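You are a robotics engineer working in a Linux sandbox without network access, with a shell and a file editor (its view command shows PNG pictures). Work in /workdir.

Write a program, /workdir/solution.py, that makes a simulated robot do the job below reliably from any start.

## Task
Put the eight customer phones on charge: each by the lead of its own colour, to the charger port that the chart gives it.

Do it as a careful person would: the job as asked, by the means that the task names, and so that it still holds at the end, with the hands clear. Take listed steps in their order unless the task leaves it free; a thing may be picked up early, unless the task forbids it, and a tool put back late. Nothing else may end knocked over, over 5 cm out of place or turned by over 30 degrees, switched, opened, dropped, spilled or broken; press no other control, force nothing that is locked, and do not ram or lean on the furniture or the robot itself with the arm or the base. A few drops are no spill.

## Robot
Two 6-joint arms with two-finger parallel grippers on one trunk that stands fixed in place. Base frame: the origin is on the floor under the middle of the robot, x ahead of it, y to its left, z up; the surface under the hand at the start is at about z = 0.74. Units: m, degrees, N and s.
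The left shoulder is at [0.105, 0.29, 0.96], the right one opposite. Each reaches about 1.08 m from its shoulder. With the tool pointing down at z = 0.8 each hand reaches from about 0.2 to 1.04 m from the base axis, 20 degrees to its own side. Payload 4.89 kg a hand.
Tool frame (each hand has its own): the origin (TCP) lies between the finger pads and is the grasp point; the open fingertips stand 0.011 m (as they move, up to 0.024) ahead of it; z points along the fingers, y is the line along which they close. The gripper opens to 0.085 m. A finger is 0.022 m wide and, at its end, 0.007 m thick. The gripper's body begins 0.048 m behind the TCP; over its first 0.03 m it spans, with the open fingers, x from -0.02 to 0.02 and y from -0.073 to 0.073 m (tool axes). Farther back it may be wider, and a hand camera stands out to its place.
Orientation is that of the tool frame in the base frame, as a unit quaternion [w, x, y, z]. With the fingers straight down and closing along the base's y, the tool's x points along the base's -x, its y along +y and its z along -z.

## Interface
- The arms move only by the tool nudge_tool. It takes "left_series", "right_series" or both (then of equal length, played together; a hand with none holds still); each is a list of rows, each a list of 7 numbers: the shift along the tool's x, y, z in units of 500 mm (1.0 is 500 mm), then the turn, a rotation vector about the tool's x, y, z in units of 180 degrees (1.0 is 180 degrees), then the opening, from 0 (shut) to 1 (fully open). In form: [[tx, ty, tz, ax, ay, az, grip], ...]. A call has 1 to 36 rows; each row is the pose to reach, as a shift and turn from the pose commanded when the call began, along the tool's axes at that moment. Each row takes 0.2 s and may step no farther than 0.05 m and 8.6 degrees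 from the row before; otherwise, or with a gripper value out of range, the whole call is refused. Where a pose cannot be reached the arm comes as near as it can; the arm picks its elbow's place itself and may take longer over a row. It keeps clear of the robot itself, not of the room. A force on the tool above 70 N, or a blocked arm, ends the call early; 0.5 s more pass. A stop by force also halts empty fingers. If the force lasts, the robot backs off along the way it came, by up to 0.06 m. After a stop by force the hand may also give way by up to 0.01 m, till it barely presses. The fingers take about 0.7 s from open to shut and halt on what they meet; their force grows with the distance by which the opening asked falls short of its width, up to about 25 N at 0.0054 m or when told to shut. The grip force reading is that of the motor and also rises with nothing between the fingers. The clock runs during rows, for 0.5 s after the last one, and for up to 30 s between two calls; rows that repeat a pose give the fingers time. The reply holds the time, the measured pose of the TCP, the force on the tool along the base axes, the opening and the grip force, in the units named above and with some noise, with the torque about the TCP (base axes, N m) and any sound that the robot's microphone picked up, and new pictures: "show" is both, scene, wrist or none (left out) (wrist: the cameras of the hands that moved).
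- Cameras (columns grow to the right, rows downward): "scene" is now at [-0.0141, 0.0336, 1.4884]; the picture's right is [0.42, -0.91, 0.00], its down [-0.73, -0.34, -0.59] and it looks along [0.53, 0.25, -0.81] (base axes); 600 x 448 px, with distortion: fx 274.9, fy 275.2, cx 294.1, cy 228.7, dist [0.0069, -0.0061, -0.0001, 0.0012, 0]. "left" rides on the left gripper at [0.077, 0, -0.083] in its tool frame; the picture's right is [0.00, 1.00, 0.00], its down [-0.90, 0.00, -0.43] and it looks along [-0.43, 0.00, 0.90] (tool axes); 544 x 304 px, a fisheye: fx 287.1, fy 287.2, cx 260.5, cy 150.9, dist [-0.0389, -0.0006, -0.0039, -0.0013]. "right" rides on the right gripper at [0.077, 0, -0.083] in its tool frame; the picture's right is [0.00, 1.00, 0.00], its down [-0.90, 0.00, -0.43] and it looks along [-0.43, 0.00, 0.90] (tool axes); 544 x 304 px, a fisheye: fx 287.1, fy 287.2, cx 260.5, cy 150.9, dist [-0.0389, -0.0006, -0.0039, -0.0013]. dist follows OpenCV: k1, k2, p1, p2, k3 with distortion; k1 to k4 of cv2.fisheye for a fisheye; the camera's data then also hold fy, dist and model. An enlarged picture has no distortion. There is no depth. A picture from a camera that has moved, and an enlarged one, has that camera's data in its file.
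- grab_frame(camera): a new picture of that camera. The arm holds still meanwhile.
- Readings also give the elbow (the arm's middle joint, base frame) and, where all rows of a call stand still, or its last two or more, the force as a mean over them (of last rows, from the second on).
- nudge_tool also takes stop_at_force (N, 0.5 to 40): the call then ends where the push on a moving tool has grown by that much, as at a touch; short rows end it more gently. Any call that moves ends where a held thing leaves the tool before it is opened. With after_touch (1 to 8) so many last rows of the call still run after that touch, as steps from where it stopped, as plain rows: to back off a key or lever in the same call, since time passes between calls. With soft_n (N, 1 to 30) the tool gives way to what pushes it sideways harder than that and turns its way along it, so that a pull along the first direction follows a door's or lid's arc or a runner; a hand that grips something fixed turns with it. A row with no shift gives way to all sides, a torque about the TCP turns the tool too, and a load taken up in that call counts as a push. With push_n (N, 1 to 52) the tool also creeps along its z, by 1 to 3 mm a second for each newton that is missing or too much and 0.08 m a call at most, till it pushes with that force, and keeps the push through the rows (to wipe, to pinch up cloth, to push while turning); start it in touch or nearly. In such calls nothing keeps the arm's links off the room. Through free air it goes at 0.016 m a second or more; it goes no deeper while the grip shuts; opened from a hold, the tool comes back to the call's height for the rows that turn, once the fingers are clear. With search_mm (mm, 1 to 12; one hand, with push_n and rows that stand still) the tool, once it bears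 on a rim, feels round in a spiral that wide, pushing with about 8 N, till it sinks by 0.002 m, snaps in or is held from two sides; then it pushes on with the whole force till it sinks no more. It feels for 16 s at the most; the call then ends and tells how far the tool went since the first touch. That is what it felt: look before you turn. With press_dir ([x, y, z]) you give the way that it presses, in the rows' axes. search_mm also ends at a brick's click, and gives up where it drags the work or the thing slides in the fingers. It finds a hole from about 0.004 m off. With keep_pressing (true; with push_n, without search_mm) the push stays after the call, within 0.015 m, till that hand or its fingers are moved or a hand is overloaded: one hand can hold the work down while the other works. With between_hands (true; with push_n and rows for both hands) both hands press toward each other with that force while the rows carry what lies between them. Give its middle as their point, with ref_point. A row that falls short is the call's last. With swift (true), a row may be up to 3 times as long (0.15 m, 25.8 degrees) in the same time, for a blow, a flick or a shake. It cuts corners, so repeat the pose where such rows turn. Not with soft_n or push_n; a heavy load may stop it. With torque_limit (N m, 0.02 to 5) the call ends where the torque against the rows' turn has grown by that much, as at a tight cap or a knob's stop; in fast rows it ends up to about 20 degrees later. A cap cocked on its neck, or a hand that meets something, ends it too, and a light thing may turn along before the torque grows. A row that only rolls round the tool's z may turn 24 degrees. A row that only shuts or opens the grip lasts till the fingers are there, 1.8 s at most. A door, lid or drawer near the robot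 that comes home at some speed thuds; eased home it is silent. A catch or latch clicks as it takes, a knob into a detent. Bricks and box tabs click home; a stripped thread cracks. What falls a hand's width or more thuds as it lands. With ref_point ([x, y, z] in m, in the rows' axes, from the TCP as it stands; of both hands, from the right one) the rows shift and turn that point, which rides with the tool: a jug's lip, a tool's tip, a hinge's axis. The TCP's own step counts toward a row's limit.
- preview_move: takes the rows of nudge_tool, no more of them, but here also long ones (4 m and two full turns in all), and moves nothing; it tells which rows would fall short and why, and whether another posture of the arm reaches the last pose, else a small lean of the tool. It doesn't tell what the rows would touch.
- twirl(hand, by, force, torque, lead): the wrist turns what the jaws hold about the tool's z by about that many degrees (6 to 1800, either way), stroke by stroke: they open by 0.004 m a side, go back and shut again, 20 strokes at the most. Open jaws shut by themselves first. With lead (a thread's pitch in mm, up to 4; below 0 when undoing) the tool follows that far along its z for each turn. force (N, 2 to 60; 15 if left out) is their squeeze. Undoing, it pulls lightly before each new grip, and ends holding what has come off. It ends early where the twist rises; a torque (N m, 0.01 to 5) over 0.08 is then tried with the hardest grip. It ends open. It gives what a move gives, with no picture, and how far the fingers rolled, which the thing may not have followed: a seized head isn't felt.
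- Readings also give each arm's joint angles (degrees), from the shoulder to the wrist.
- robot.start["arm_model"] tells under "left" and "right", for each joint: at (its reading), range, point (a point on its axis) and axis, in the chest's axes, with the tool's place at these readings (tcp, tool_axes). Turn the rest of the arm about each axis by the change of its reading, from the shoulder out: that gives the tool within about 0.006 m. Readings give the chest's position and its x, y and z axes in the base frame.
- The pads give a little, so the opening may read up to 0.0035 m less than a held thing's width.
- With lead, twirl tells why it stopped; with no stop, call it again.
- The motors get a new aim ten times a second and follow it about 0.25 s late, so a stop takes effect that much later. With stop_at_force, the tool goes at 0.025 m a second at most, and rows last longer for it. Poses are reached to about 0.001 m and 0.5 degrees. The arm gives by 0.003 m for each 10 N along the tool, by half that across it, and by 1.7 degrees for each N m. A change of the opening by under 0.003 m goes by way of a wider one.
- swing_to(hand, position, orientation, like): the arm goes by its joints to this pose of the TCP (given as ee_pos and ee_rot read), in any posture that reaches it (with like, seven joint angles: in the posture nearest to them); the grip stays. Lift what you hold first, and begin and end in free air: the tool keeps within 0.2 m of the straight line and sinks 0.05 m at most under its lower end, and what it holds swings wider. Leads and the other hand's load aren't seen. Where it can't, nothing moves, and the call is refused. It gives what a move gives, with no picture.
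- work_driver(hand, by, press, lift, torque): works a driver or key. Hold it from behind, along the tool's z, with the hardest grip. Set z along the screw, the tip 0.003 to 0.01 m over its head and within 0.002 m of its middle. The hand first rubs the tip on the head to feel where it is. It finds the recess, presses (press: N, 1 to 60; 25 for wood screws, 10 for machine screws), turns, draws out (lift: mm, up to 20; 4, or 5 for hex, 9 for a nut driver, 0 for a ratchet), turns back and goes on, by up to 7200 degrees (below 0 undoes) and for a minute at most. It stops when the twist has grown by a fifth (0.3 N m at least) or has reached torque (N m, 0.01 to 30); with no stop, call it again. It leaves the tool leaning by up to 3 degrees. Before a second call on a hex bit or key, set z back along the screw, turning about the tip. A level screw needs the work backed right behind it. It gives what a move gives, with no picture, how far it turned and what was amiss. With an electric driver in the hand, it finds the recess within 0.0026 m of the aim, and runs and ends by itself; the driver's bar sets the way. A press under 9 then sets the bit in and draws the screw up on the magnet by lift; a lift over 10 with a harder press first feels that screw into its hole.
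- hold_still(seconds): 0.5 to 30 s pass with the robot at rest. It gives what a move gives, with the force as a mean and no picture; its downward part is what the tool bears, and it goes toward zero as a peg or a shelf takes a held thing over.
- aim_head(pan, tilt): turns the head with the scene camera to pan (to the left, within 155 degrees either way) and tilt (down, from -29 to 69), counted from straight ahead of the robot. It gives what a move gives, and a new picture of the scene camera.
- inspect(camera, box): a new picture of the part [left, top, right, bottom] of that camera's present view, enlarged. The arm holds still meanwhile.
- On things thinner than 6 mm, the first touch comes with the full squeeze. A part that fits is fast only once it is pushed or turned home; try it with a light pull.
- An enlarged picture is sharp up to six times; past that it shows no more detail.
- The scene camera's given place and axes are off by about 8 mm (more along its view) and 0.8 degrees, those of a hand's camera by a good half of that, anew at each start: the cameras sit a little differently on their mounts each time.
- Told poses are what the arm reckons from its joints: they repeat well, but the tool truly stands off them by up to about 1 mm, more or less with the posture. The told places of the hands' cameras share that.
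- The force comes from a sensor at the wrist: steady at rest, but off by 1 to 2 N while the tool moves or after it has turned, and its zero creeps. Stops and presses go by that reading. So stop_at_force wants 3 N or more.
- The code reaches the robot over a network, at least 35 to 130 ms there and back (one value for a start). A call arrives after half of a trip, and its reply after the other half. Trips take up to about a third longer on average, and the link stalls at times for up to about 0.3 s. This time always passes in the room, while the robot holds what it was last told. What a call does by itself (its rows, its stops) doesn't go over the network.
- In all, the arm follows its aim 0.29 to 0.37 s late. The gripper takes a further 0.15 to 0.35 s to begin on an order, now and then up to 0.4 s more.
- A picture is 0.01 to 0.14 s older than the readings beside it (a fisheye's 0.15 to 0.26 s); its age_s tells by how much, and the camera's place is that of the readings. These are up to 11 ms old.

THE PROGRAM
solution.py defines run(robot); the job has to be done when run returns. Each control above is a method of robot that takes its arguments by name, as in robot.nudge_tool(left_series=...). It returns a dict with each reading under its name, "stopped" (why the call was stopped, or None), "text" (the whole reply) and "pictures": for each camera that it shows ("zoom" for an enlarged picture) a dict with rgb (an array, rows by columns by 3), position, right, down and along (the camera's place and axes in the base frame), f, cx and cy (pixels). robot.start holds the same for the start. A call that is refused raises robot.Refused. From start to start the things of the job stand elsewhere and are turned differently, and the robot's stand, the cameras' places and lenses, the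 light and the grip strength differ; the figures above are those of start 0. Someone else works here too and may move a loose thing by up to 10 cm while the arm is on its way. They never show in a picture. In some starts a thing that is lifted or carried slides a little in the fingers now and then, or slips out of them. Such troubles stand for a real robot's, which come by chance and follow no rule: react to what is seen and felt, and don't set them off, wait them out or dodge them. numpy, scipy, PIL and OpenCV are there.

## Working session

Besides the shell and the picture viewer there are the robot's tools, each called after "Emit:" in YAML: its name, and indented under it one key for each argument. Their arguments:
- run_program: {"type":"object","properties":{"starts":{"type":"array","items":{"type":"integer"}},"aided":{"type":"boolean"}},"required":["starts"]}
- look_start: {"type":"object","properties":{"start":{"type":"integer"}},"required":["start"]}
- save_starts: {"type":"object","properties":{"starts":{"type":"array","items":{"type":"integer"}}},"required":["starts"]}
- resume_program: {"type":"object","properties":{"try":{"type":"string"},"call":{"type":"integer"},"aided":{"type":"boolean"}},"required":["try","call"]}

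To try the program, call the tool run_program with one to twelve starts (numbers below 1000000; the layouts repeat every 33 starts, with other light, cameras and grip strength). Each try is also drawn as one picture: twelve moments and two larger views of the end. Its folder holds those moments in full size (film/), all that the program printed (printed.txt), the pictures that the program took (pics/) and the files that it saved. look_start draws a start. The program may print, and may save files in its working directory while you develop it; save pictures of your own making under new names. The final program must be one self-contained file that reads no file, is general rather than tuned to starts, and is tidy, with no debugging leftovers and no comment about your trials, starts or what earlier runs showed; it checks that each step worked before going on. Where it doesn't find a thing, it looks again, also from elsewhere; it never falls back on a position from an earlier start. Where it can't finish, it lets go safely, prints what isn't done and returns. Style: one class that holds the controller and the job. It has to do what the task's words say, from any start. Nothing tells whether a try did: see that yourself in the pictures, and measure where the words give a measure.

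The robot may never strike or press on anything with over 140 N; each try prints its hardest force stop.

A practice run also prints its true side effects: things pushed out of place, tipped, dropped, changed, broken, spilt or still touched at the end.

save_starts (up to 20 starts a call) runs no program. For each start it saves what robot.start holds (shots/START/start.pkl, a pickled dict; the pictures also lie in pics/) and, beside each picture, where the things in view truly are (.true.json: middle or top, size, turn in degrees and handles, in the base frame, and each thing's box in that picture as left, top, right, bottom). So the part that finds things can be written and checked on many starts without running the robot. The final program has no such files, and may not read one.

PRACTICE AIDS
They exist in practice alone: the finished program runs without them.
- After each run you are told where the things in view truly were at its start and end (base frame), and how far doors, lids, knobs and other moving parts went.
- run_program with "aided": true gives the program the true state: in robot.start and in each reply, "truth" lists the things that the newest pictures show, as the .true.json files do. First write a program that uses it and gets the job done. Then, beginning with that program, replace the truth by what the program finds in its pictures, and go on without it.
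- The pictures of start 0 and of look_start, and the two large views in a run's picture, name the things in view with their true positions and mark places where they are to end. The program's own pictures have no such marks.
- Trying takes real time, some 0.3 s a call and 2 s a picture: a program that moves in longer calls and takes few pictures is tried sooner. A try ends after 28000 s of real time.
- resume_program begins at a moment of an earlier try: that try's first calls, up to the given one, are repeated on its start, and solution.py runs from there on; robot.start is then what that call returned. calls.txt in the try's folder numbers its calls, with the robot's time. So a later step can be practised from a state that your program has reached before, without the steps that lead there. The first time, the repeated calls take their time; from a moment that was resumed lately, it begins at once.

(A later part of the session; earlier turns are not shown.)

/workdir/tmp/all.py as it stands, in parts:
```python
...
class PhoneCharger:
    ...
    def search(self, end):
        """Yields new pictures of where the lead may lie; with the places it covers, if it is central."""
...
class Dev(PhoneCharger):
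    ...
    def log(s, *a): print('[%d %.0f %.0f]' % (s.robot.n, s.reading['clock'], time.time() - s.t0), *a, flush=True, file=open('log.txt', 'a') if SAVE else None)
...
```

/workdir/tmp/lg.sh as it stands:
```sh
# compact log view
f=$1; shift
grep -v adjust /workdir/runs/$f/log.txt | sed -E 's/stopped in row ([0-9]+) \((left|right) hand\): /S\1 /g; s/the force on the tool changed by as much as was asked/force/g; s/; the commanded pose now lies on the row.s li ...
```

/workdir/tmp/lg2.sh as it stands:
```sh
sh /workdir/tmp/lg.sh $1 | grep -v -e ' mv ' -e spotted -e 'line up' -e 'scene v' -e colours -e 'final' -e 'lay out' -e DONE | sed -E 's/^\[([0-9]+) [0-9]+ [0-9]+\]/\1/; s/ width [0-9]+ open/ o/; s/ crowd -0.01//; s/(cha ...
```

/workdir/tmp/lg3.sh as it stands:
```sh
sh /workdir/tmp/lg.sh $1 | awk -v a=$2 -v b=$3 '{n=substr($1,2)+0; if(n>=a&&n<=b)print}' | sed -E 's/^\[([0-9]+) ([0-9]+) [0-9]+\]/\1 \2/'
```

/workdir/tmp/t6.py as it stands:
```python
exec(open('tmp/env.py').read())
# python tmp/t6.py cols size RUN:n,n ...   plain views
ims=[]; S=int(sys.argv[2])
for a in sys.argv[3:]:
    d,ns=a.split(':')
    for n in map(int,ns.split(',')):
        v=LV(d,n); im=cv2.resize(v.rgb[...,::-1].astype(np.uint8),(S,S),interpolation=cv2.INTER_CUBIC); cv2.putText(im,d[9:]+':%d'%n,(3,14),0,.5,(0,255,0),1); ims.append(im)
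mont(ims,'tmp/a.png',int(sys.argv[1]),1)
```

```bash
cd /workdir; cat tmp/lg4.sh; cat src/z_dev.py; ALL=1 sh tmp/lg4.sh 013_start105 purple | head -90
```

```text
# one lead, very compact: sh tmp/lg4.sh RUN colour
sh /workdir/tmp/lg2.sh $1 | awk -v c="$2" '/=====/{on=($0 ~ c); if(on&&seen++&&!ENVIRON["ALL"])on=0} on' | grep -v -e ' miss v' -e ' socket v' | sed -E 's/ (crowd 0.00|flaw 0.0|sw 0)//g; s/ cost [0-9.]+//; s/GRIP /G /; s/survey/sv/g; s/hold (v[0-9]+) \([^)]*\) [0-9.]+ ([0-9.]+) n[0-9]+/h\1 \2/; s/PUSH (.)[a-z]+ calls ([0-9]+) \(([^ ]+)[^)]*\)/\1\2(\3)/; s/ ; landing [0-9]+//; s/skew /k/; s/ o [0-9]+//; s/ 0\. ?\]/]/g; s/0\././g'


import pickle, time, functools, traceback, zlib
np.set_printoptions(suppress=True, linewidth=200)
SAVE = True; LIMIT = 1e9
def E(F): return '(%.1f %.1f %.1f | %.0f %.0f %.0f)' % (*F[:3, 3] * 1000, *(Rotation.from_matrix(F[:3, :3] @ turned(0, 0.001)).as_euler('ZYX', degrees=True)))
def D(A, B): G = np.linalg.inv(A) @ B; return '(%.1f %.1f %.1f | %.1f %.1f %.1f)' % (*G[:3, 3] * 1000, *np.degrees(Rotation.from_matrix(G[:3, :3]).as_rotvec()))
class Counted:
    def __init__(s, r): s.r, s.n = r, 0
    def __getattr__(s, k):
        a = getattr(s.r, k)
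        if k in ('start', 'Refused'): return a
        def f(**kw): s.n += 1; return a(**kw)
        return f
class Dev(PhoneCharger):
    def __init__(s, robot):
        global JOB; JOB = s; s.t0 = time.time(); s.npic = 0; s.notes = []
        super().__init__(Counted(robot))
    def log(s, *a): print('[%d %.0f %.0f]' % (s.robot.n, s.reading['clock'], time.time() - s.t0), *a, flush=True, file=open('log.txt', 'a') if SAVE else None)
    def play(s, frames, opening=None, **o):
        if s.reading['clock'] > LIMIT: raise TimeoutError
        r = super().play(frames, opening, **o)
        extra = [l for l in s.reading['text'].split('\n') if l and not l.startswith(('left_', 'right_', 'clock', 'chest', 'head p', 'left joints', 'right joints'))]
        s.log('  mv', s.hand[0], len(frames), E(s.tool() @ pose(rot=FINGERS_DOWN)), 'err', ((s.tool() - frames[-1])[:3, 3] * 1000).round(1), 'F', s.force(), 'w %.1f' % (s.width() * 1000), *(extra or [r or '']))
        return r
    def look(s, *a, **k):
        v = super().look(*a, **k); s.npic += 1; v.n = s.npic; v.tool = s.tool(); v.width = s.width(); s.keep(v); return v
    def look_at_desk(s, *a, **k):
        v = super().look_at_desk(*a, **k); s.keep(v); return v
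    def keep(s, v):
        if SAVE: open('v%03d.pkz' % v.n, 'wb').write(zlib.compress(pickle.dumps(dict(vars(v), rgb=v.rgb.astype(np.uint8))), 1))
    def survey(s, *a, **k):
        v = super().survey(*a, **k); s.log('survey', a[0].round(2), v and v.n); return v
    def calibrate(s):
        super().calibrate(); s.log('calibrated', s.hand, D(np.eye(4), s.station[s.hand]), D(np.eye(4), s.mount[s.hand]))
    def note(s, k, end): s.notes.append('%s:%s' % (k, end.colour[:2] + end.name[:2]))
    def told_grip(s, g): s.log('GRIP', g and '%s %s direct %d slope %d side %d width %.0f open %.0f crowd %.2f flaw %.1f skew %.0f sw %d cost %.1f' % (g.end.name, g.hand, g.direct, g.slope, g.side, g.width * 1000, g.opening * 1000, g.crowd, g.flaw, g.skew, g.swivel, g.cost)); return g
    def line_up(s, end, plug): s.log('line up', end.colour, end.name, E(plug)); return s.told_grip(super().line_up(end, plug))
    def line_up_on_cable(s, end, *a): s.note('CABLE', end); return s.told_grip(super().line_up_on_cable(end, *a))
    def connect(s, pair):
        s.log('=====', pair[0].colour); super().connect(pair); s.log('DONE' if pair[1].seated else 'FAILED', pair[0].colour); after_lead(s, pair)
    def lay_out(s): s.log('lay out'); s.held.end.name == 'charger' or s.note('lay', s.held.end); return super().lay_out()
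    def unplug(s, end): s.log('UNPLUG'); s.note('UNPLUG', end); return super().unplug(end)
    def landing(s, end): r = super().landing(end); s.log('landing %.0f' % (np.degrees(np.arctan2(r[1], r[0])) % 360)); return r
    def push_home(s, seat):
        n = s.robot.n; r = super().push_home(seat); s.log('PUSH', r, 'calls', s.robot.n - n, D(seat, s.tool() @ s.held.held))
        if not r: s.note('MISS', s.held.end)
        return r
    def check_hold(s):
        old = s.held.held; FITS.clear(); r = super().check_hold(); s.log('hold v%d' % s.npic, D(old, s.held.held), '%.2f %.2f n%d' % (FITS[0], max(FITS), len(FITS))); mark([s.npic], s.held.end.shape, s.tool() @ s.held.held); return r
    def check_plugs(s):
        s.log('CHECK pops', s.pops); super().check_plugs(); s.log('seen', *['%.2f' % e.seen for e in s.ends], 'v%d' % s.npic)
    def clear_socket(s, *a):
        v = s.look(s.held.end.socket, 0.035); s.log('miss v%d' % v.n); super().clear_socket(*a)
    def recover(s): m = traceback.format_exc().split('\n')[-2]; s.log('TROUBLE', m if 'RuntimeError' in m else traceback.format_exc()); s.notes.append('T:' + '_'.join(m.split()[1:5])); return super().recover()
def after_lead(job, pair): pass
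FITS = []; MARKS = []
def mark(ns, shape, F):
    MARKS.append((ns, vars(shape), F))
    if SAVE: pickle.dump(MARKS, open('marks.pkl', 'wb'))
def spy(name, show):
    f = globals()[name]
    def g(*a, **k): r = f(*a, **k); show(r, *a); return r
    globals()[name] = g
spy('fit_plug', lambda r, *a: FITS.append(r[1]))
spy('measure_plug', lambda r, vs, l, sh, *a: (JOB.log('measured', [v.n for v in vs], E(r[0]), '%.2f' % r[1]), mark([v.n for v in vs], sh, r[0])))
spy('spot_plugs', lambda r, v, l, sh, *a: r and JOB.log(' spotted v%d w%.0f' % (v.n, sh.width * 1000), *['%.2f%s' % (q, E(F)) for q, F in r]))
spy('spot_socket', lambda r, v, p, *a: JOB.log('socket v%d' % v.n, None if r is None else ((r - p) * 1000).round(1)))
spy('adjust', lambda r, si, *a: JOB.log(' adjust', [len(x[1]) for x in si], '%.2f' % r[2], D(np.eye(4), r[0]), D(np.eye(4), r[1])))
spy('name_colours', lambda r, *a: JOB.log('colours', *r[0], '%.2f' % r[1]))
def run(robot):
    job = Dev(robot)
    try: main(job)
    except Exception: job.log(traceback.format_exc()); job.notes.append('CRASH')
    m = ('END seated', sum(bool(e.seated) for e in job.ends), 'pics', job.npic, 'real %.0f' % (time.time() - job.t0), *job.notes); job.log(*m); SAVE and print(*m)
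def main(job): job.run()
325 ===== purple ; sv [ .19 -.23] 80
331 m82 (188 -95 3.5 | 115 0 -0) .95 ; G d0 s72 x-1 flaw 2.4 k-0 sw 15
344 m84 (-84 -191 4.3 | 145 6 9) .97 ; G d1 s35 x1 k9
351 hv85 .89 ; T3(2.4) ; sv [-.19 -.14] 86
363 m88 (-58 -168 5.6 | -140 -0 43) .93 ; G d0 s96 x1 k43 ; sv [-.2 -.2] 89
377 m91 (-159 -172 10 | 160 -13 -44) .92 ; G d1 s42 x1 k-44
383 hv92 .88 ; F7(-7.6)
395 hv95 .79 ; F7(-48)
407 hv98 .75 ; F7(-49)
419 TROUBLE its plug did not go into the socket
424 CHECK pops 1
432 seen 1.00 1.00 1.00 .85 1.00 1.00 1.00 1.00 1.00 1.00 1.00 1.00 1.00 1.00 1.00 1.00 v107 ; sv [-.2 -.01] 108
438 m110 (-109 -68 5.4 | 79 -0 -32) .93 ; G d1 s58 x1 crowd .01 flaw 1.3 k-36
440 TROUBLE a finger came down on something ; sv [-.11 -.09] 111
447 m113 (-108 -68 4.9 | 79 -0 -31) .95 ; G d1 s50 x1 flaw 2.1 k-36
453 hv114 .92 ; F3(-11)
461 hv117 .92 ; F3(-11)
469 hv120 .92 ; F3(-12)
476 TROUBLE its plug did not go into the socket ; sv [-.22 -.06] 123
487 m125 (-131 -117 3.7 | 119 0 -0) .97 ; G d1 s42 x1 flaw .2 k-0
493 hv126 .97 ; F3(-12)
501 hv129 .85 ; F3(-12)
509 hv132 .94 ; F3(-11)
516 TROUBLE its plug did not go into the socket ; sv [-.2 -.2] 135
527 m137 (-166 -196 4.4 | -144 27 27) .94 ; G d1 s35 x1 k36
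533 hv138 .82 ; F3(-13)
541 hv141 .89 ; F3(-11)
549 hv144 .91 ; F3(-12)
556 TROUBLE its plug did not go into the socket ; sv [-.21 -.17] 147
567 m149 (-97 -177 1.2 | -70 22 -36) .57
569 m150 (-99 -173 3.8 | -70 21 -36) .59 ; G d1 s42 x1 k-36
575 hv151 .54 ; F3(-12)
583 hv154 .52
583 TROUBLE its plug did not go into the socket ; sv [-.21 -.04] 155
594 m157 (-146 15 7.5 | 64 -1 99) .48 ; G None
598 m159 (-203 -49 4.7 | -177 22 84) .84 ; G d1 s30 x1 crowd .01 k84
604 hv160 .57 ; F3(-13)
612 hv163 .52
612 TROUBLE its plug did not go into the socket
617 FAILED purple
701 ===== purple ; sv [-.2 -.01] 195
707 m197 (-129 11 4.1 | 56 4 92) .25 ; G None ; sv [-.19 .] 198 ; sv [-.08 -.24] 199
715 m201 (11 -293 5.9 | -31 -1 -55) .87
717 m202 (11 -293 5.8 | -31 -1 -54) .88 ; G d1 s79 x-1 flaw 1.6 k-54
723 hv203 .83 ; F11(-14)
739 hv206 .84 ; F11(-14)
755 hv209 .84
764 TIMEOUT
765 END seated 15 pics 210 real 4012 lay:blph lay:whph lay:puph MISS:puph MISS:puph MISS:puph T:its_plug_did_not lay:puph T:a_finger_came_down MISS:puph MISS:puph MISS:puph T:its_plug_did_not lay:puph MISS:puph MISS:pu
```

```bash
cd /workdir; sh tmp/lg3.sh 013_start105 378 420; python tmp/t6.py 3 500 013_start105:92,93,94,95,96,97
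```

```text
378 744 mv l 3 (-131.8 -183.1 37.0 | -21 61 -0) err [ 0. -0.1 -0.4] F [-2.3 2.8 -5.2] w 25.2 
379 746 mv l 4 (-131.8 -183.0 21.5 | -21 61 -0) err [0. 0. 0.1] F [-1.6 3.4 -5.7] w 25.2 
380 748 mv l 1 (-131.8 -183.0 21.6 | -21 61 -0) err [0. 0. 0.2] F [-1.7 3.4 -5.4] w 10.9 
381 749 mv l 3 (-105.7 -192.4 54.7 | -21 61 -1) err [-0.2 0.3 -0.4] F [-1.7 3.1 -7. ] w 10.9 
382 754 mv l 20 (89.8 -105.5 215.2 | 46 -42 -0) err [ 0.3 0.8 -1.2] F [ 0.2 -1. -0.1] w 10.9 
383 754 hold v92 (-0.2 2.0 -0.2 | -7.4 -0.5 0.2) 0.74 0.88 n25
384 757 mv l 6 (94.3 -96.5 176.3 | 38 -42 1) err [-0.1 -0.3 0.6] F [ 0.2 -0.7 -0.2] w 10.9 
385 759 mv l 14 (94.7 -96.0 170.9 | 38 -42 1) err [-0.1 -0.4 11.8] F [ 0.7 -0.2 -1.5] w 10.9 S11 force
386 763 mv l 18 (94.8 -94.5 171.0 | 38 -42 1) err [-0.1 -0.7 11.9] F [-0.4 0.1 -0.2] w 10.9 S16 force
387 767 mv l 17 (95.1 -96.6 170.8 | 38 -42 1) err [ 0.3 0.8 11.7] F [ 0.5 -0.1 0.6] w 10.9 S14 force
388 768 mv l 4 (94.6 -95.4 174.3 | 38 -42 1) err [-0.3 0.2 0.1] F [-0.2 -0.3 -1.6] w 10.9 
389 786 mv l 3 (92.5 -98.4 170.8 | 38 -43 1) err [-2.3 -2.8 -3.4] F [ 1.8 -0.3 6.1] w 10.9 went: [-0.0024, -0.0023, 0.0]
390 787 mv l 1 (91.5 -98.4 174.3 | 38 -42 1) err [-1. -0. -4.5] F [-0.8 0.1 -1.8] w 10.9 
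390 787 PUSH False calls 7 (-7.6 -3.2 2.2 | -0.0 0.0 -0.6)
391 787 miss v93
392 789 mv l 16 (104.4 -96.2 174.5 | 39 -42 1) err [10. -0. -0.2] F [ 0.3 -0.3 -1. ] w 10.9 S6 force
393 791 mv l 5 (85.3 -103.0 216.0 | 38 -42 -0) err [ 0.2 0.7 -0.1] F [ 1.4 0.3 -1.9] w 10.9 
394 791 socket v94 None
395 791 hold v95 (0.0 -0.7 -0.2 | 0.7 -0.2 -2.0) 0.77 0.79 n25
396 793 mv l 5 (93.4 -98.0 207.9 | 41 -47 -1) err [-2.2 -1.3 32.7] F [-6.9 2.1 60.9] w 10.9 heard: snap
397 795 mv l 37 (93.9 -98.0 208.1 | 40 -47 -1) err [-3.9 -2.7 49.6] F [-2.1 0.2 3. ] w 10.9 stops so far: 1, the hardest at 70 N S4 the force on the tool passed its limit at 70 N (the readings are from after the stop)
398 796 mv l 37 (94.2 -98.5 207.9 | 41 -47 -1) err [-3.6 -5. 49.4] F [-0.5 -0.1 1.1] w 10.9 stops so far: 1, the hardest at 70 N S4 force
399 798 mv l 36 (94.1 -98.7 207.9 | 41 -48 -1) err [-3.7 -1.6 49.4] F [ 0. -0.8 2.1] w 10.9 stops so far: 1, the hardest at 70 N S5 force
400 801 mv l 12 (94.8 -96.9 207.7 | 41 -46 -2) err [-3. -1.6 34. ] F [-12. 2.6 64.8] w 10.9 stops so far: 1, the hardest at 70 N
401 802 mv l 3 (95.9 -96.6 208.1 | 41 -46 -1) err [-1.9 -1.3 34.4] F [-0.4 0.4 4. ] w 10.9 went: [0.0014, 0.0002, 0.0002] stops so far: 2, the hardest at 96 N S2 the force on the tool passed its limit at 96 N (the readings 
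402 803 mv l 1 (96.6 -96.8 213.7 | 41 -46 -2) err [ 0.7 -0.2 -2.4] F [ 0.2 0.5 -2.1] w 10.9 stops so far: 2, the hardest at 96 N
402 803 PUSH False calls 7 (-48.6 1.8 -0.6 | -0.8 1.2 2.2)
403 803 miss v96
404 805 mv l 23 (96.6 -97.2 208.3 | 41 -46 -2) err [ 2.3 -0.5 34.1] F [ 1.3 -0.8 1.2] w 10.9 stops so far: 2, the hardest at 96 N S4 force
405 806 mv l 3 (84.9 -103.6 215.8 | 40 -44 -1) err [-0.1 0.6 0.3] F [-0.2 -0.5 -1.9] w 10.9 stops so far: 2, the hardest at 96 N
406 806 socket v97 None
407 806 hold v98 (-0.4 0.1 0.0 | -25.5 -0.6 -0.1) 0.60 0.75 n25
408 809 mv l 5 (78.7 -91.0 215.2 | 14 -44 0) err [-0.3 0.8 0.2] F [-1.4 0.1 -1.9] w 10.9 stops so far: 2, the hardest at 96 N
409 811 mv l 5 (88.2 -91.2 207.5 | 15 -48 -1) err [-1.2 -2.3 32.9] F [-4.3 -1. 60.5] w 10.9 stops so far: 2, the hardest at 96 N
410 812 mv l 37 (88.5 -91.4 207.8 | 14 -48 -1) err [-2.3 -4.4 49.8] F [-1.7 0. 3.1] w 10.9 stops so far: 2, the hardest at 96 N S5 force
411 814 mv l 38 (88.7 -91.5 207.8 | 14 -48 -1) err [-2.1 -6.3 49.8] F [-0.1 -0.5 0.4] w 10.9 stops so far: 2, the hardest at 96 N S4 force
412 815 mv l 36 (88.9 -91.6 207.8 | 14 -48 -1) err [-1.9 -2.8 49.8] F [ 0.7 -0.3 1.4] w 10.9 stops so far: 2, the hardest at 96 N S5 force
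413 819 mv l 12 (90.3 -88.9 207.5 | 15 -48 -1) err [-0.4 -1.9 34.4] F [-0.2 -0.5 65.2] w 10.9 stops so far: 2, the hardest at 96 N
414 820 mv l 3 (90.9 -88.0 207.9 | 15 -48 -1) err [ 0.2 -1. 34.8] F [-0.3 1.3 4.3] w 10.9 went: [0.0006, 0.001, 0.0004] stops so far: 3, the hardest at 100 N S2 the force on the tool passed its limit at 100 N (the readings 
415 820 mv l 1 (92.3 -87.9 214.1 | 15 -48 -1) err [ 1.4 0.1 -1.8] F [ 0.9 -0.3 -2.5] w 10.9 stops so far: 3, the hardest at 100 N
415 820 PUSH False calls 7 (-49.8 4.4 -1.3 | -0.3 0.3 3.3)
416 820 miss v99
417 822 mv l 24 (92.0 -88.0 208.7 | 15 -47 -1) err [ 1.4 0.9 35.1] F [0.2 0.4 1.5] w 10.9 stops so far: 3, the hardest at 100 N S4 force
418 823 mv l 2 (79.1 -91.7 214.3 | 14 -44 -0) err [ 0.1 0.1 -0.7] F [ 0. 0.4 -1.8] w 10.9 stops so far: 3, the hardest at 100 N
419 823 socket v100 None
419 823 TROUBLE RuntimeError: its plug did not go into the socket
419 823 lay out
420 830 mv l 19 (-185.2 -32.7 40.9 | -28 45 19) err [-1.4 0.1 2. ] F [-2.5 4.1 -4.6] w 10.9 heard: pop, thud stops so far: 3, the hardest at 100 N
```

View /workdir/tmp/a.png

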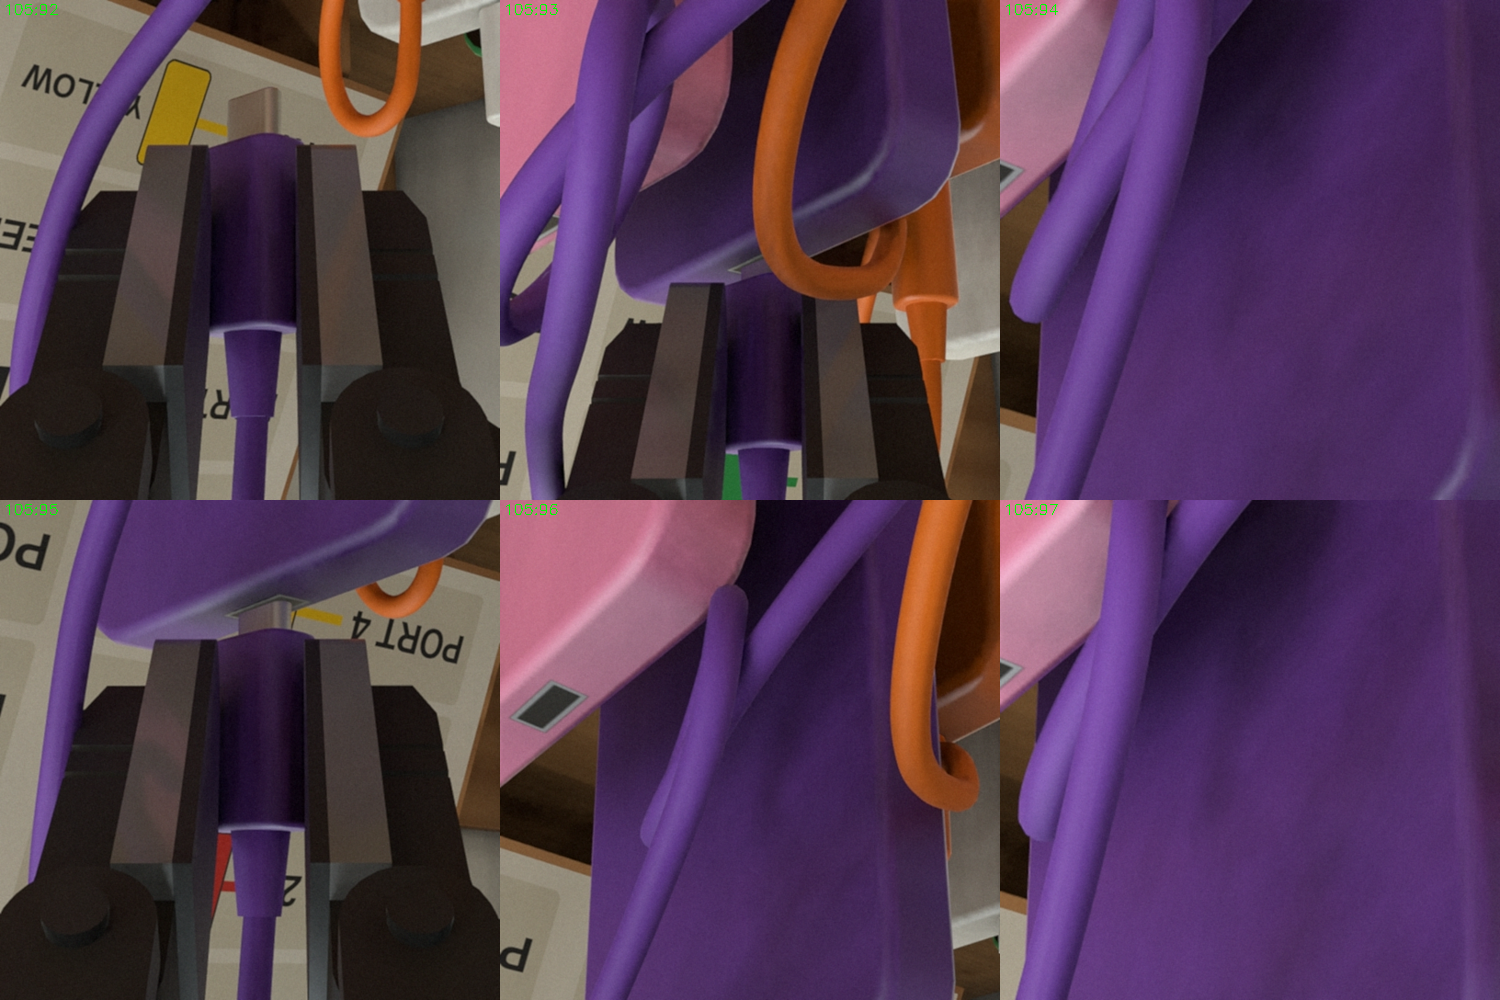

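```bash
cd /workdir; grep -n "PLUGS" -A12 src/c_plug.py | head -40; grep -n "COLOURS = " -B2 -A12 src/*.py | head -30; cat > tmp/depths.py <<'E'
import re,sys,glob
import numpy as np
rows=[]
for f in sorted(glob.glob('/workdir/runs/%s_start*/log.txt'%sys.argv[1])):
    L=open(f).read().split('\n'); col=None; name=None; cur=None
    for l in L:
        m=re.search(r'===== (\w+)',l)
        if m: col=m.group(1)
        m=re.search(r'GRIP (\w+) (\w+) direct',l)
        if m: name=m.group(1)
        if re.search(r'\] hold v',l): cur=[]; n=l.split()[0][1:]
        m=re.search(r'mv \w (\d+) .*err \[([^\]]*)\] F \[([^\]]*)\] w ([\d.]+)(.*)',l)
        if m and cur is not None:
            e=[float(x) for x in m.group(2).split()]; F=[float(x) for x in m.group(3).split()]
            cur.append((int(m.group(1)),e[2],F[2],'snap' in l,'went' in l,'force' in m.group(5), m.group(4)))
        m=re.search(r'PUSH (\w+)',l)
        if m and cur:
            rows.append((name,col,f.split('/')[-2][9:],n,m.group(1)[0],cur)); cur=None
kind=lambda r: 'usb' if r[0]=='charger' else 'barrel' if r[1] in sys.argv[2].split(',') else 'flat'
for k in ('usb','flat','barrel'):
    R=[r for r in rows if kind(r)==k]
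    first=[r for r in R if r[4]=='T' and len(r[5])<=3]
    print(k,len(R),'first-go',len(first),'snap at 8N',sum(len(r[5])==2 for r in first))
    print('  heights at 8N:',np.sort([round(r[5][1][1]-7.5,1) for r in first if len(r[5])==3]).tolist())
    for r in R:
        if r not in first and not (len(r[5])==3 and r[4]=='F'):
            print('  ',*r[1:5],'w',r[5][0][6],' '.join(('%.1f'%(c[1]-7.5) if c[5] and not c[4] else 'SP' if c[4] else '-')+'*'*c[3] for c in r[5][1:]))
E
python tmp/depths.py 013 yellow,orange
```

```text
src/a_geom.py-60-# For each colour: its look beside WOOD, its phone's plug, height and half width.
src/a_geom.py-61-WOOD = (160, 122, 86)
src/a_geom.py:62:COLOURS = {
src/a_geom.py-63-    "red": Record(rgb=(205, 58, 52), plug="flat", height=0.1405, half=0.036),
src/a_geom.py-64-    "blue": Record(rgb=(58, 100, 195), plug="flat", height=0.1445, half=0.036),
src/a_geom.py-65-    "yellow": Record(rgb=(215, 180, 48), plug="barrel", height=0.1225, half=0.026),
src/a_geom.py-66-    "green": Record(rgb=(55, 145, 72), plug="flat", height=0.1405, half=0.036),
src/a_geom.py-67-    "white": Record(rgb=(225, 222, 220), plug="flat", height=0.1445, half=0.036),
src/a_geom.py-68-    "orange": Record(rgb=(222, 118, 52), plug="barrel", height=0.1225, half=0.026),
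src/a_geom.py-69-    "purple": Record(rgb=(125, 70, 172), plug="flat", height=0.1405, half=0.036),
src/a_geom.py-70-    "pink": Record(rgb=(232, 145, 180), plug="flat", height=0.1445, half=0.036),
src/a_geom.py-71-}
src/a_geom.py-72-GLOSS_AND_SHADE = {"orange": ((212, 138, 91), (230, 156, 108), (185, 84, 18)),
src/a_geom.py-73-                   "yellow": ((222, 204, 112), (235, 222, 140), (130, 88, 10))}
src/a_geom.py-74-
usb 106 first-go 95 snap at 8N 0
  heights at 8N: [3.4, 3.5, 3.7, 3.7, 3.8, 3.8, 4.0, 4.0, 4.0, 4.0, 4.1, 4.1, 4.1, 4.1, 4.2, 4.3, 4.3, 4.3, 4.3, 4.3, 4.3, 4.3, 4.4, 4.4, 4.4, 4.4, 4.4, 4.4, 4.4, 4.4, 4.4, 4.5, 4.5, 4.5, 4.5, 4.5, 4.5, 4.5, 4.5, 4.5, 4.5, 4.5, 4.5, 4.5, 4.5, 4.6, 4.6, 4.6, 4.6, 4.6, 4.6, 4.6, 4.6, 4.7, 4.7, 4.7, 4.7, 4.7, 4.7, 4.8, 4.8, 4.8, 4.8, 4.8, 4.8, 4.8, 4.8, 4.9, 4.9, 4.9, 4.9, 4.9, 5.0, 5.0, 5.0, 5.0, 5.0, 5.0, 5.0, 5.1, 5.1, 5.2, 5.2, 5.2, 5.2, 5.2, 5.4, 5.4, 5.4, 5.4, 5.5, 5.6, 5.7, 5.8, 6.4]
   pink 102 587 F w 16.8 8.1 - SP - -
   pink 102 642 T w 17.2 10.7 - SP*
   green 105 201 T w 16.8 10.9 - SP*
   green 107 367 F w 17.3 11.1 - SP -
   green 107 376 F w 16.9 8.6 - SP -
   green 107 507 F w 0.0 -2.8 11.3 - SP 10.8 -
   red 112 54 T w 16.8 7.4 - SP*
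   white 114 516 F w 16.0 6.8 - SP -
   white 114 525 T w 9.1 - 5.4 5.5*
   red 118 54 T w 16.9 10.9 - SP*
   orange 124 454 F w 9.0 6.3 11.2 - SP 10.4 -
flat 107 first-go 20 snap at 8N 0
  heights at 8N: [2.4, 2.7, 3.1, 3.1, 3.2, 3.2, 3.3, 3.4, 3.5, 3.5, 3.5, 3.6, 3.7, 3.7, 3.7, 3.8, 3.9, 3.9, 4.0, 4.1]
   red 101 72 T w 13.3 4.1 4.1 -*
   blue 101 137 T w 10.9 5.6 6.4 6.8 - SP*
   green 101 239 T w 12.8 5.7 4.6 4.2 - SP -*
   white 101 278 T w 8.3 6.6 6.6 6.9 - SP*
   purple 101 379 T w 8.3 6.1 6.8 7.2 - SP 6.5*
   pink 101 433 T w 10.9 5.2 5.2 5.4 - SP*
   red 102 74 T w 10.8 4.2 4.2 3.6 -*
   blue 102 218 T w 13.3 5.4 6.4 3.9 -*
   purple 102 554 T w 10.8 6.1 6.1 5.1 - SP*
   pink 102 663 T w 10.8 5.5 5.5 4.6 - SP*
   red 103 88 T w 12.7 5.7 6.5 5.8 - SP*
   green 103 292 T w 8.5 5.6 7.0 6.0 - SP*
   white 103 335 T w 8.5 5.9 7.0 5.3 - SP*
   purple 103 411 T w 8.5 6.0 7.3 6.0 - SP*
   pink 103 517 T w 12.7 5.9 4.9 6.5 - SP*
   red 105 72 T w 13.3 4.3 4.1 -*
   green 105 220 T w 13.3 6.0 4.9 6.2 - SP*
   white 105 276 T w 10.9 4.6 3.6 -*
   purple 105 383 F w 10.9 4.3 4.4 4.2 - SP -
   purple 105 395 F w 10.9 42.1 41.9 41.9 - SP -
   purple 105 407 F w 10.9 - 42.3 42.3 42.3 - SP -
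   pink 105 647 F w 10.9 10.1 10.5 10.7 - SP -
   purple 105 723 F w 10.9 -4.3 9.1 -3.6 8.9 -3.9 8.8 - SP 9.1 -
   purple 105 739 F w 10.9 -1.6 7.9 -1.8 8.1 -2.8 8.1 - SP 8.4 -
   blue 107 301 T w 13.0 5.2 3.8 5.6*
   purple 107 715 F w 8.3 7.6 7.8 7.7 - SP -
   purple 107 727 T w 8.3 7.8 8.3 8.3 - SP*
   red 108 74 T w 13.1 6.3 6.3 6.4 - SP*
   blue 108 138 T w 10.9 5.6 4.2 4.2 - SP*
   green 108 238 T w 13.1 4.2 3.6 -*
   white 108 274 T w 8.3 5.8 4.7 3.8 -*
   purple 108 366 T w 11.2 8.0 5.0 4.2 -*
   pink 108 418 T w 10.9 4.6 4.1 5.2*
   red 112 75 T w 10.7 6.1 6.8 5.8 - SP*
   white 112 369 F w 8.4 7.1 7.3 6.6 - SP 8.7 -
   white 112 452 T w 13.2 4.9 6.2 4.2 - SP*
   purple 112 544 F w 8.4 - 5.5 5.9 5.8 - SP -
   purple 112 557 F w 8.4 5.7 5.5 5.6 - SP -
   purple 112 569 T w 8.4 - 7.2 5.3 3.9 5.3*
   pink 112 620 T w 10.7 5.6 7.0 5.7 - SP*
   red 114 104 T w 10.6 5.3 6.5 5.6 - SP*
   blue 114 183 T w 10.6 4.5 4.4 3.9 5.1*
   white 114 358 F w 8.4 7.1 6.9 5.7 - SP 8.7 -
   pink 116 446 F w 10.7 4.0 7.3 3.1 8.8 3.1 8.2 - SP 8.7 -
   pink 116 520 F w 8.4 5.2 4.9 5.1 - SP -
   pink 116 532 F w 8.4 5.6 4.9 5.1 - SP -
   pink 116 544 F w 8.4 5.0 4.9 4.8 - SP -
   pink 116 614 F w 8.4 3.5 8.8 3.2 8.7 3.9 9.1 - SP 7.9 -
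   pink 116 630 F w 8.4 -5.5 - - -
   red 118 73 T w 12.7 4.4 3.8 -*
   white 118 379 T w 8.3 6.6 5.7 6.7 - SP 4.9*
   purple 118 475 T w 10.9 5.2 6.6 5.6 - SP*
   pink 118 540 T w 11.2 5.6 5.1 5.4 - SP*
   red 122 74 T w 10.8 5.7 6.5 5.6 - SP*
   blue 122 124 T w 12.7 5.1 6.4 6.3 - SP*
   green 122 212 T w 8.4 5.8 5.9 6.8 - SP*
   white 122 253 T w 8.4 5.1 5.4 5.3 - SP*
   red 124 78 T w 13.3 4.7 6.2 4.9 - SP*
   blue 124 138 T w 13.3 4.6 5.9 5.0 - SP*
   green 124 381 T w 8.6 4.2 4.3 3.8 5.6*
   purple 124 531 T w 10.9 5.6 7.1 5.1 - SP*
   pink 124 571 T w 10.9 4.4 3.6 5.5*
barrel 25 first-go 9 snap at 8N 0
  heights at 8N: [3.9, 4.0, 4.1, 4.2, 4.5, 4.5, 4.6, 4.7, 5.3]
   orange 101 321 T w 9.2 4.3 11.0 5.1 8.8 4.0 10.1 - SP*
   orange 103 373 T w 10.0 5.1 9.3 6.0 8.0*
   yellow 105 183 T w 9.1 - 3.4 6.7*
   orange 105 317 T w 10.1 - 4.4 7.2*
   yellow 107 349 T w 9.4 - 4.2 -*
   orange 107 628 T w 9.4 4.4 11.1 4.0 10.9 4.3 11.4 - SP*
   yellow 112 188 T w 9.2 - 7.5 8.3 4.6 7.4*
   orange 112 507 T w 10.1 4.8 8.8 0.8*
   orange 114 587 F w 9.9 5.9 9.9 5.6 10.4 5.7 11.0 - SP 11.8 -
   orange 114 603 T w 9.9 - 4.2 6.9*
   yellow 116 183 T w 9.9 3.5 9.4 2.0 10.7*
   orange 116 305 T w 10.4 5.0 11.1 4.3 9.7 6.2 9.8 - SP 9.4*
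   orange 118 419 T w 10.4 4.5 11.0 2.3 11.0*
   yellow 122 176 T w 9.2 - 4.4 6.0*
   orange 122 292 T w 9.2 4.2 11.0 3.1 11.2 4.1 10.1 - SP*
   orange 124 483 T w 9.4 - 4.2 7.3*
```

```bash
cd /workdir; grep -n "^PLUGS" -A14 src/a_geom.py; cat > tmp/spir.py <<'E'
import re,sys,glob
for f in sorted(glob.glob('/workdir/runs/%s_start*/log.txt'%sys.argv[1])):
    L=open(f).read().split('\n'); col=None; name=None; hs=[]; tprev=0
    for l in L:
        m=re.search(r'===== (\w+)',l)
        if m: col=m.group(1)
        m=re.search(r'GRIP (\w+) (\w+) direct',l)
        if m: name=m.group(1); hand=m.group(2)
        if '] hold v' in l: hs=[]
        m=re.search(r'\[(\d+) (\d+) \d+\]\s+mv \w (\d+) \(([^|]*)\|([^)]*)\).*err \[([^\]]*)\] F \[([^\]]*)\] w ([\d.]+)(.*)',l)
        if m:
            t=int(m.group(2))
            if 'went' in l and name=='phone' and 'snap' in l:
                w=[float(x)*1000 for x in re.search(r'went: \[([^\]]*)\]',l).group(1).split(',')]
                print(f.split('/')[-2][9:],col[:3],hand[0],'w',m.group(8),'yaw',m.group(5),hs,'dt',t-tprev,'went %.1f %.1f %.1f'%tuple(w),'err',' '.join(m.group(6).split()[:2]),'F',' '.join(m.group(7).split()))
            elif 'force' in m.group(9): hs.append(round(float(m.group(6).split()[2])-7.5,1))
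            tprev=t
E
python tmp/spir.py 013
```

```text
46:PLUGS = {
47-    "usb": Record(
48-        length=24 * MM, width=17 * MM, thick=9 * MM, round=3 * MM, setback=3 * MM,
49-        tip=MM * np.array([(0, 12, 4.5, 0.1), (7, 12, 4.5, 0.1), (8.95, 10.7, 2.6, 0.1)])),
50-    "flat": Record(
51-        length=22 * MM, width=13 * MM, thick=7.8 * MM, round=2.55 * MM, setback=1.8 * MM,
52-        tip=MM * np.array([(0, 8.3, 2.6, 1), (6.35, 8.3, 2.6, 1), (6.65, 7.7, 2, 0.7)])),
53-    "barrel": Record(
54-        length=22 * MM, width=10 * MM, thick=10 * MM, round=3.6 * MM, setback=1.8 * MM,
55-        tip=MM * np.array([(0, 5.5, 5.5, 2.75), (8.5, 5.5, 5.5, 2.75), (9, 4.5, 4.5, 2.25)])),
56-}
57-SLEEVE = Record(length=9 * MM, wide=3.43 * MM, narrow=2.42 * MM)
58-CABLE = Record(length=22 * MM, width=3.6 * MM, thick=3.6 * MM, round=1.8 * MM, setback=0.0)
59-
60-# For each colour: its look beside WOOD, its phone's plug, height and half width.Traceback (most recent call last):
  File "/workdir/tmp/spir.py", line 14, in <module>
    w=[float(x)*1000 for x in re.search(r'went: \[([^\]]*)\]',l).group(1).split(',')]
                              ^^^^^^^^^^^^^^^^^^^^^^^^^^^^^^^^^^^^^^^^
AttributeError: 'NoneType' object has no attribute 'group'
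```

```bash
cd /workdir; grep -h went runs/013_start101/log.txt | head -3; sed -i 's/went: \\\[/went[^[]*\\[/' tmp/spir.py; python tmp/spir.py 013
```

```text
[143 283 605]   mv l 3 (126.3 72.7 170.5 | 146 -38 -1) err [ 0.5 -1.9 -8.2] F [0.2 0.  1.5] w 10.9 the left tool went since the first touch: [0.0004, -0.0019, -0.0056] heard: snap stopped in row 3 (left hand): it sank and bears again, or is held from two sides; the commanded pose is now the measured one
[245 492 1236]   mv l 3 (113.1 -5.5 170.7 | 89 -42 0) err [ 3.  -2.7 -3.8] F [-0.6  3.4  5.8] w 12.8 the left tool went since the first touch: [0.0029, -0.0027, -0.0004]
[284 573 1540]   mv l 3 (86.4 -17.0 162.9 | 3 -75 -2) err [-3.4 -0.2 -8. ] F [0.  0.5 0.6] w 8.3 the left tool went since the first touch: [-0.0031, 0.0001, -0.0066] heard: snap stopped in row 3 (left hand): it sank and bears again, or is held from two sides; the commanded pose is now the measured one
101 blu l w 10.9 yaw  146 -38 -1 [5.6, 6.4, 6.8] dt 12 went 0.4 -1.9 -5.6 err 0.5 -1.9 F 0.2 0. 1.5
101 whi l w 8.3 yaw  3 -75 -2 [6.6, 6.6, 6.9] dt 6 went -3.1 0.1 -6.6 err -3.4 -0.2 F 0. 0.5 0.6
101 ora l w 9.2 yaw  90 -59 0 [4.3, 11.0, 5.1, 8.8, 4.0, 10.1] dt 16 went 5.2 3.4 -4.5 err 5.1 2.5 F -0.7 -0.1 0.5
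101 pin l w 10.9 yaw  37 -70 -0 [5.2, 5.2, 5.4] dt 17 went 0.9 2.4 -5.0 err 0.7 2.8 F -0.6 -0.2 1.5
102 pur r w 10.8 yaw  46 -53 -0 [6.1, 6.1, 5.1] dt 6 went -1.4 0.9 -6.5 err -1.5 0.7 F -0.4 0. 0.3
102 pin r w 10.8 yaw  30 -69 -1 [5.5, 5.5, 4.6] dt 12 went -3.4 0.1 -7.5 err -3.1 -0.2 F -0.6 -0.2 -1.9
103 red l w 12.7 yaw  90 -44 -0 [5.7, 6.5, 5.8] dt 5 went 0.8 1.1 -5.6 err 0.5 0.5 F -0.1 -0.4 1.4
103 gre l w 8.5 yaw  3 -41 1 [5.6, 7.0, 6.0] dt 18 went -0.2 2.8 -5.5 err -0.3 2.9 F 0. -0.1 -1.1
103 whi l w 8.5 yaw  2 -58 -1 [5.9, 7.0, 5.3] dt 12 went 0.9 -2.8 -3.4 err 1.5 -3.2 F -0.4 0. -0.6
103 pur l w 8.5 yaw  -1 -69 -1 [6.0, 7.3, 6.0] dt 6 went -2.6 0.8 -5.8 err -2.4 0.4 F 0. 0.1 1.9
103 pin l w 12.7 yaw  93 -58 -1 [5.9, 4.9, 6.5] dt 6 went -1.1 -0.6 -6.9 err -0.9 -0.7 F 0.7 0.1 1.1
105 gre l w 13.3 yaw  80 -42 -0 [6.0, 4.9, 6.2] dt 12 went -1.5 3.5 -5.5 err -1.1 3.2 F 0.5 -1.2 -0.6
107 ora l w 9.4 yaw  81 -59 -0 [4.4, 11.1, 4.0, 10.9, 4.3, 11.4] dt 13 went 4.0 1.0 -1.6 err 4.3 1. F -1.2 0.4 0.6
107 pur l w 8.3 yaw  3 -62 -3 [7.8, 8.3, 8.3] dt 14 went -5.5 2.1 -6.2 err -5.2 1.9 F -0.1 0.2 -1.2
108 red l w 13.1 yaw  107 -42 -2 [6.3, 6.3, 6.4] dt 14 went -1.9 3.6 -5.4 err -1.7 2.9 F 0.1 -0.3 -0.6
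108 blu l w 10.9 yaw  139 -61 -3 [5.6, 4.2, 4.2] dt 6 went -0.6 0.3 -6.8 err -0.5 -0.2 F 0.8 0.5 0.5
112 red l w 10.7 yaw  139 -60 -0 [6.1, 6.8, 5.8] dt 6 went 1.2 1.4 -6.1 err 1.5 0.8 F 0.9 -0.7 0.4
112 whi l w 13.2 yaw  94 -58 -2 [4.9, 6.2, 4.2] dt 13 went 0.7 -2.6 -3.2 err 1.1 -2.7 F 0.2 0.3 -0.8
112 pin l w 10.7 yaw  40 -73 -0 [5.6, 7.0, 5.7] dt 11 went -0.7 1.4 -4.4 err -1.3 1.3 F -0.1 -0.1 -0.3
114 red l w 10.6 yaw  139 -44 -2 [5.3, 6.5, 5.6] dt 3 went 0.3 -0.5 -5.7 err 0.5 -0.8 F 0.3 -0.1 0.4
118 pur l w 10.9 yaw  48 -46 1 [5.2, 6.6, 5.6] dt 12 went -1.6 0.1 -6.3 err -1.9 -0.2 F -0.5 -1.1 1.2
118 pin l w 11.2 yaw  46 -44 2 [5.6, 5.1, 5.4] dt 5 went -0.8 0.3 -5.6 err -1. 0. F -0.1 -0.2 0.1
122 red l w 10.8 yaw  137 -46 -0 [5.7, 6.5, 5.6] dt 4 went 0.5 -0.2 -5.9 err 0.5 -0.6 F 0.2 0. 0.7
122 blu l w 12.7 yaw  92 -43 -0 [5.1, 6.4, 6.3] dt 4 went 0.5 0.8 -5.7 err 0.6 0.1 F 0. 0.2 1.4
122 gre l w 8.4 yaw  -3 -36 1 [5.8, 5.9, 6.8] dt 5 went -1.1 0.2 -5.8 err -1.3 0.6 F 0.9 0.1 0.6
122 whi l w 8.4 yaw  -2 -67 -0 [5.1, 5.4, 5.3] dt 6 went -1.9 1.0 -6.3 err -1.9 0.7 F -0.9 0.2 1.
122 ora l w 9.2 yaw  84 -58 -3 [4.2, 11.0, 3.1, 11.2, 4.1, 10.1] dt 10 went -1.0 2.0 -2.8 err -1.2 1.6 F -0.4 0.1 1.
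124 red l w 13.3 yaw  81 -44 -2 [4.7, 6.2, 4.9] dt 14 went -0.8 -1.6 -5.4 err -0.3 -1.7 F 0. 0.2 1.2
124 blu l w 13.3 yaw  -79 62 2 [4.6, 5.9, 5.0] dt 5 went 0.8 -1.5 -6.6 err 1.3 -1.4 F 1.3 0.4 1.4
124 pur r w 11.3 yaw  143 -52 -3 [5.6, 7.1, 5.1] dt 10 went 0.1 1.1 -4.3 err 0.5 0.9 F -0.3 -1.5 0.3
```

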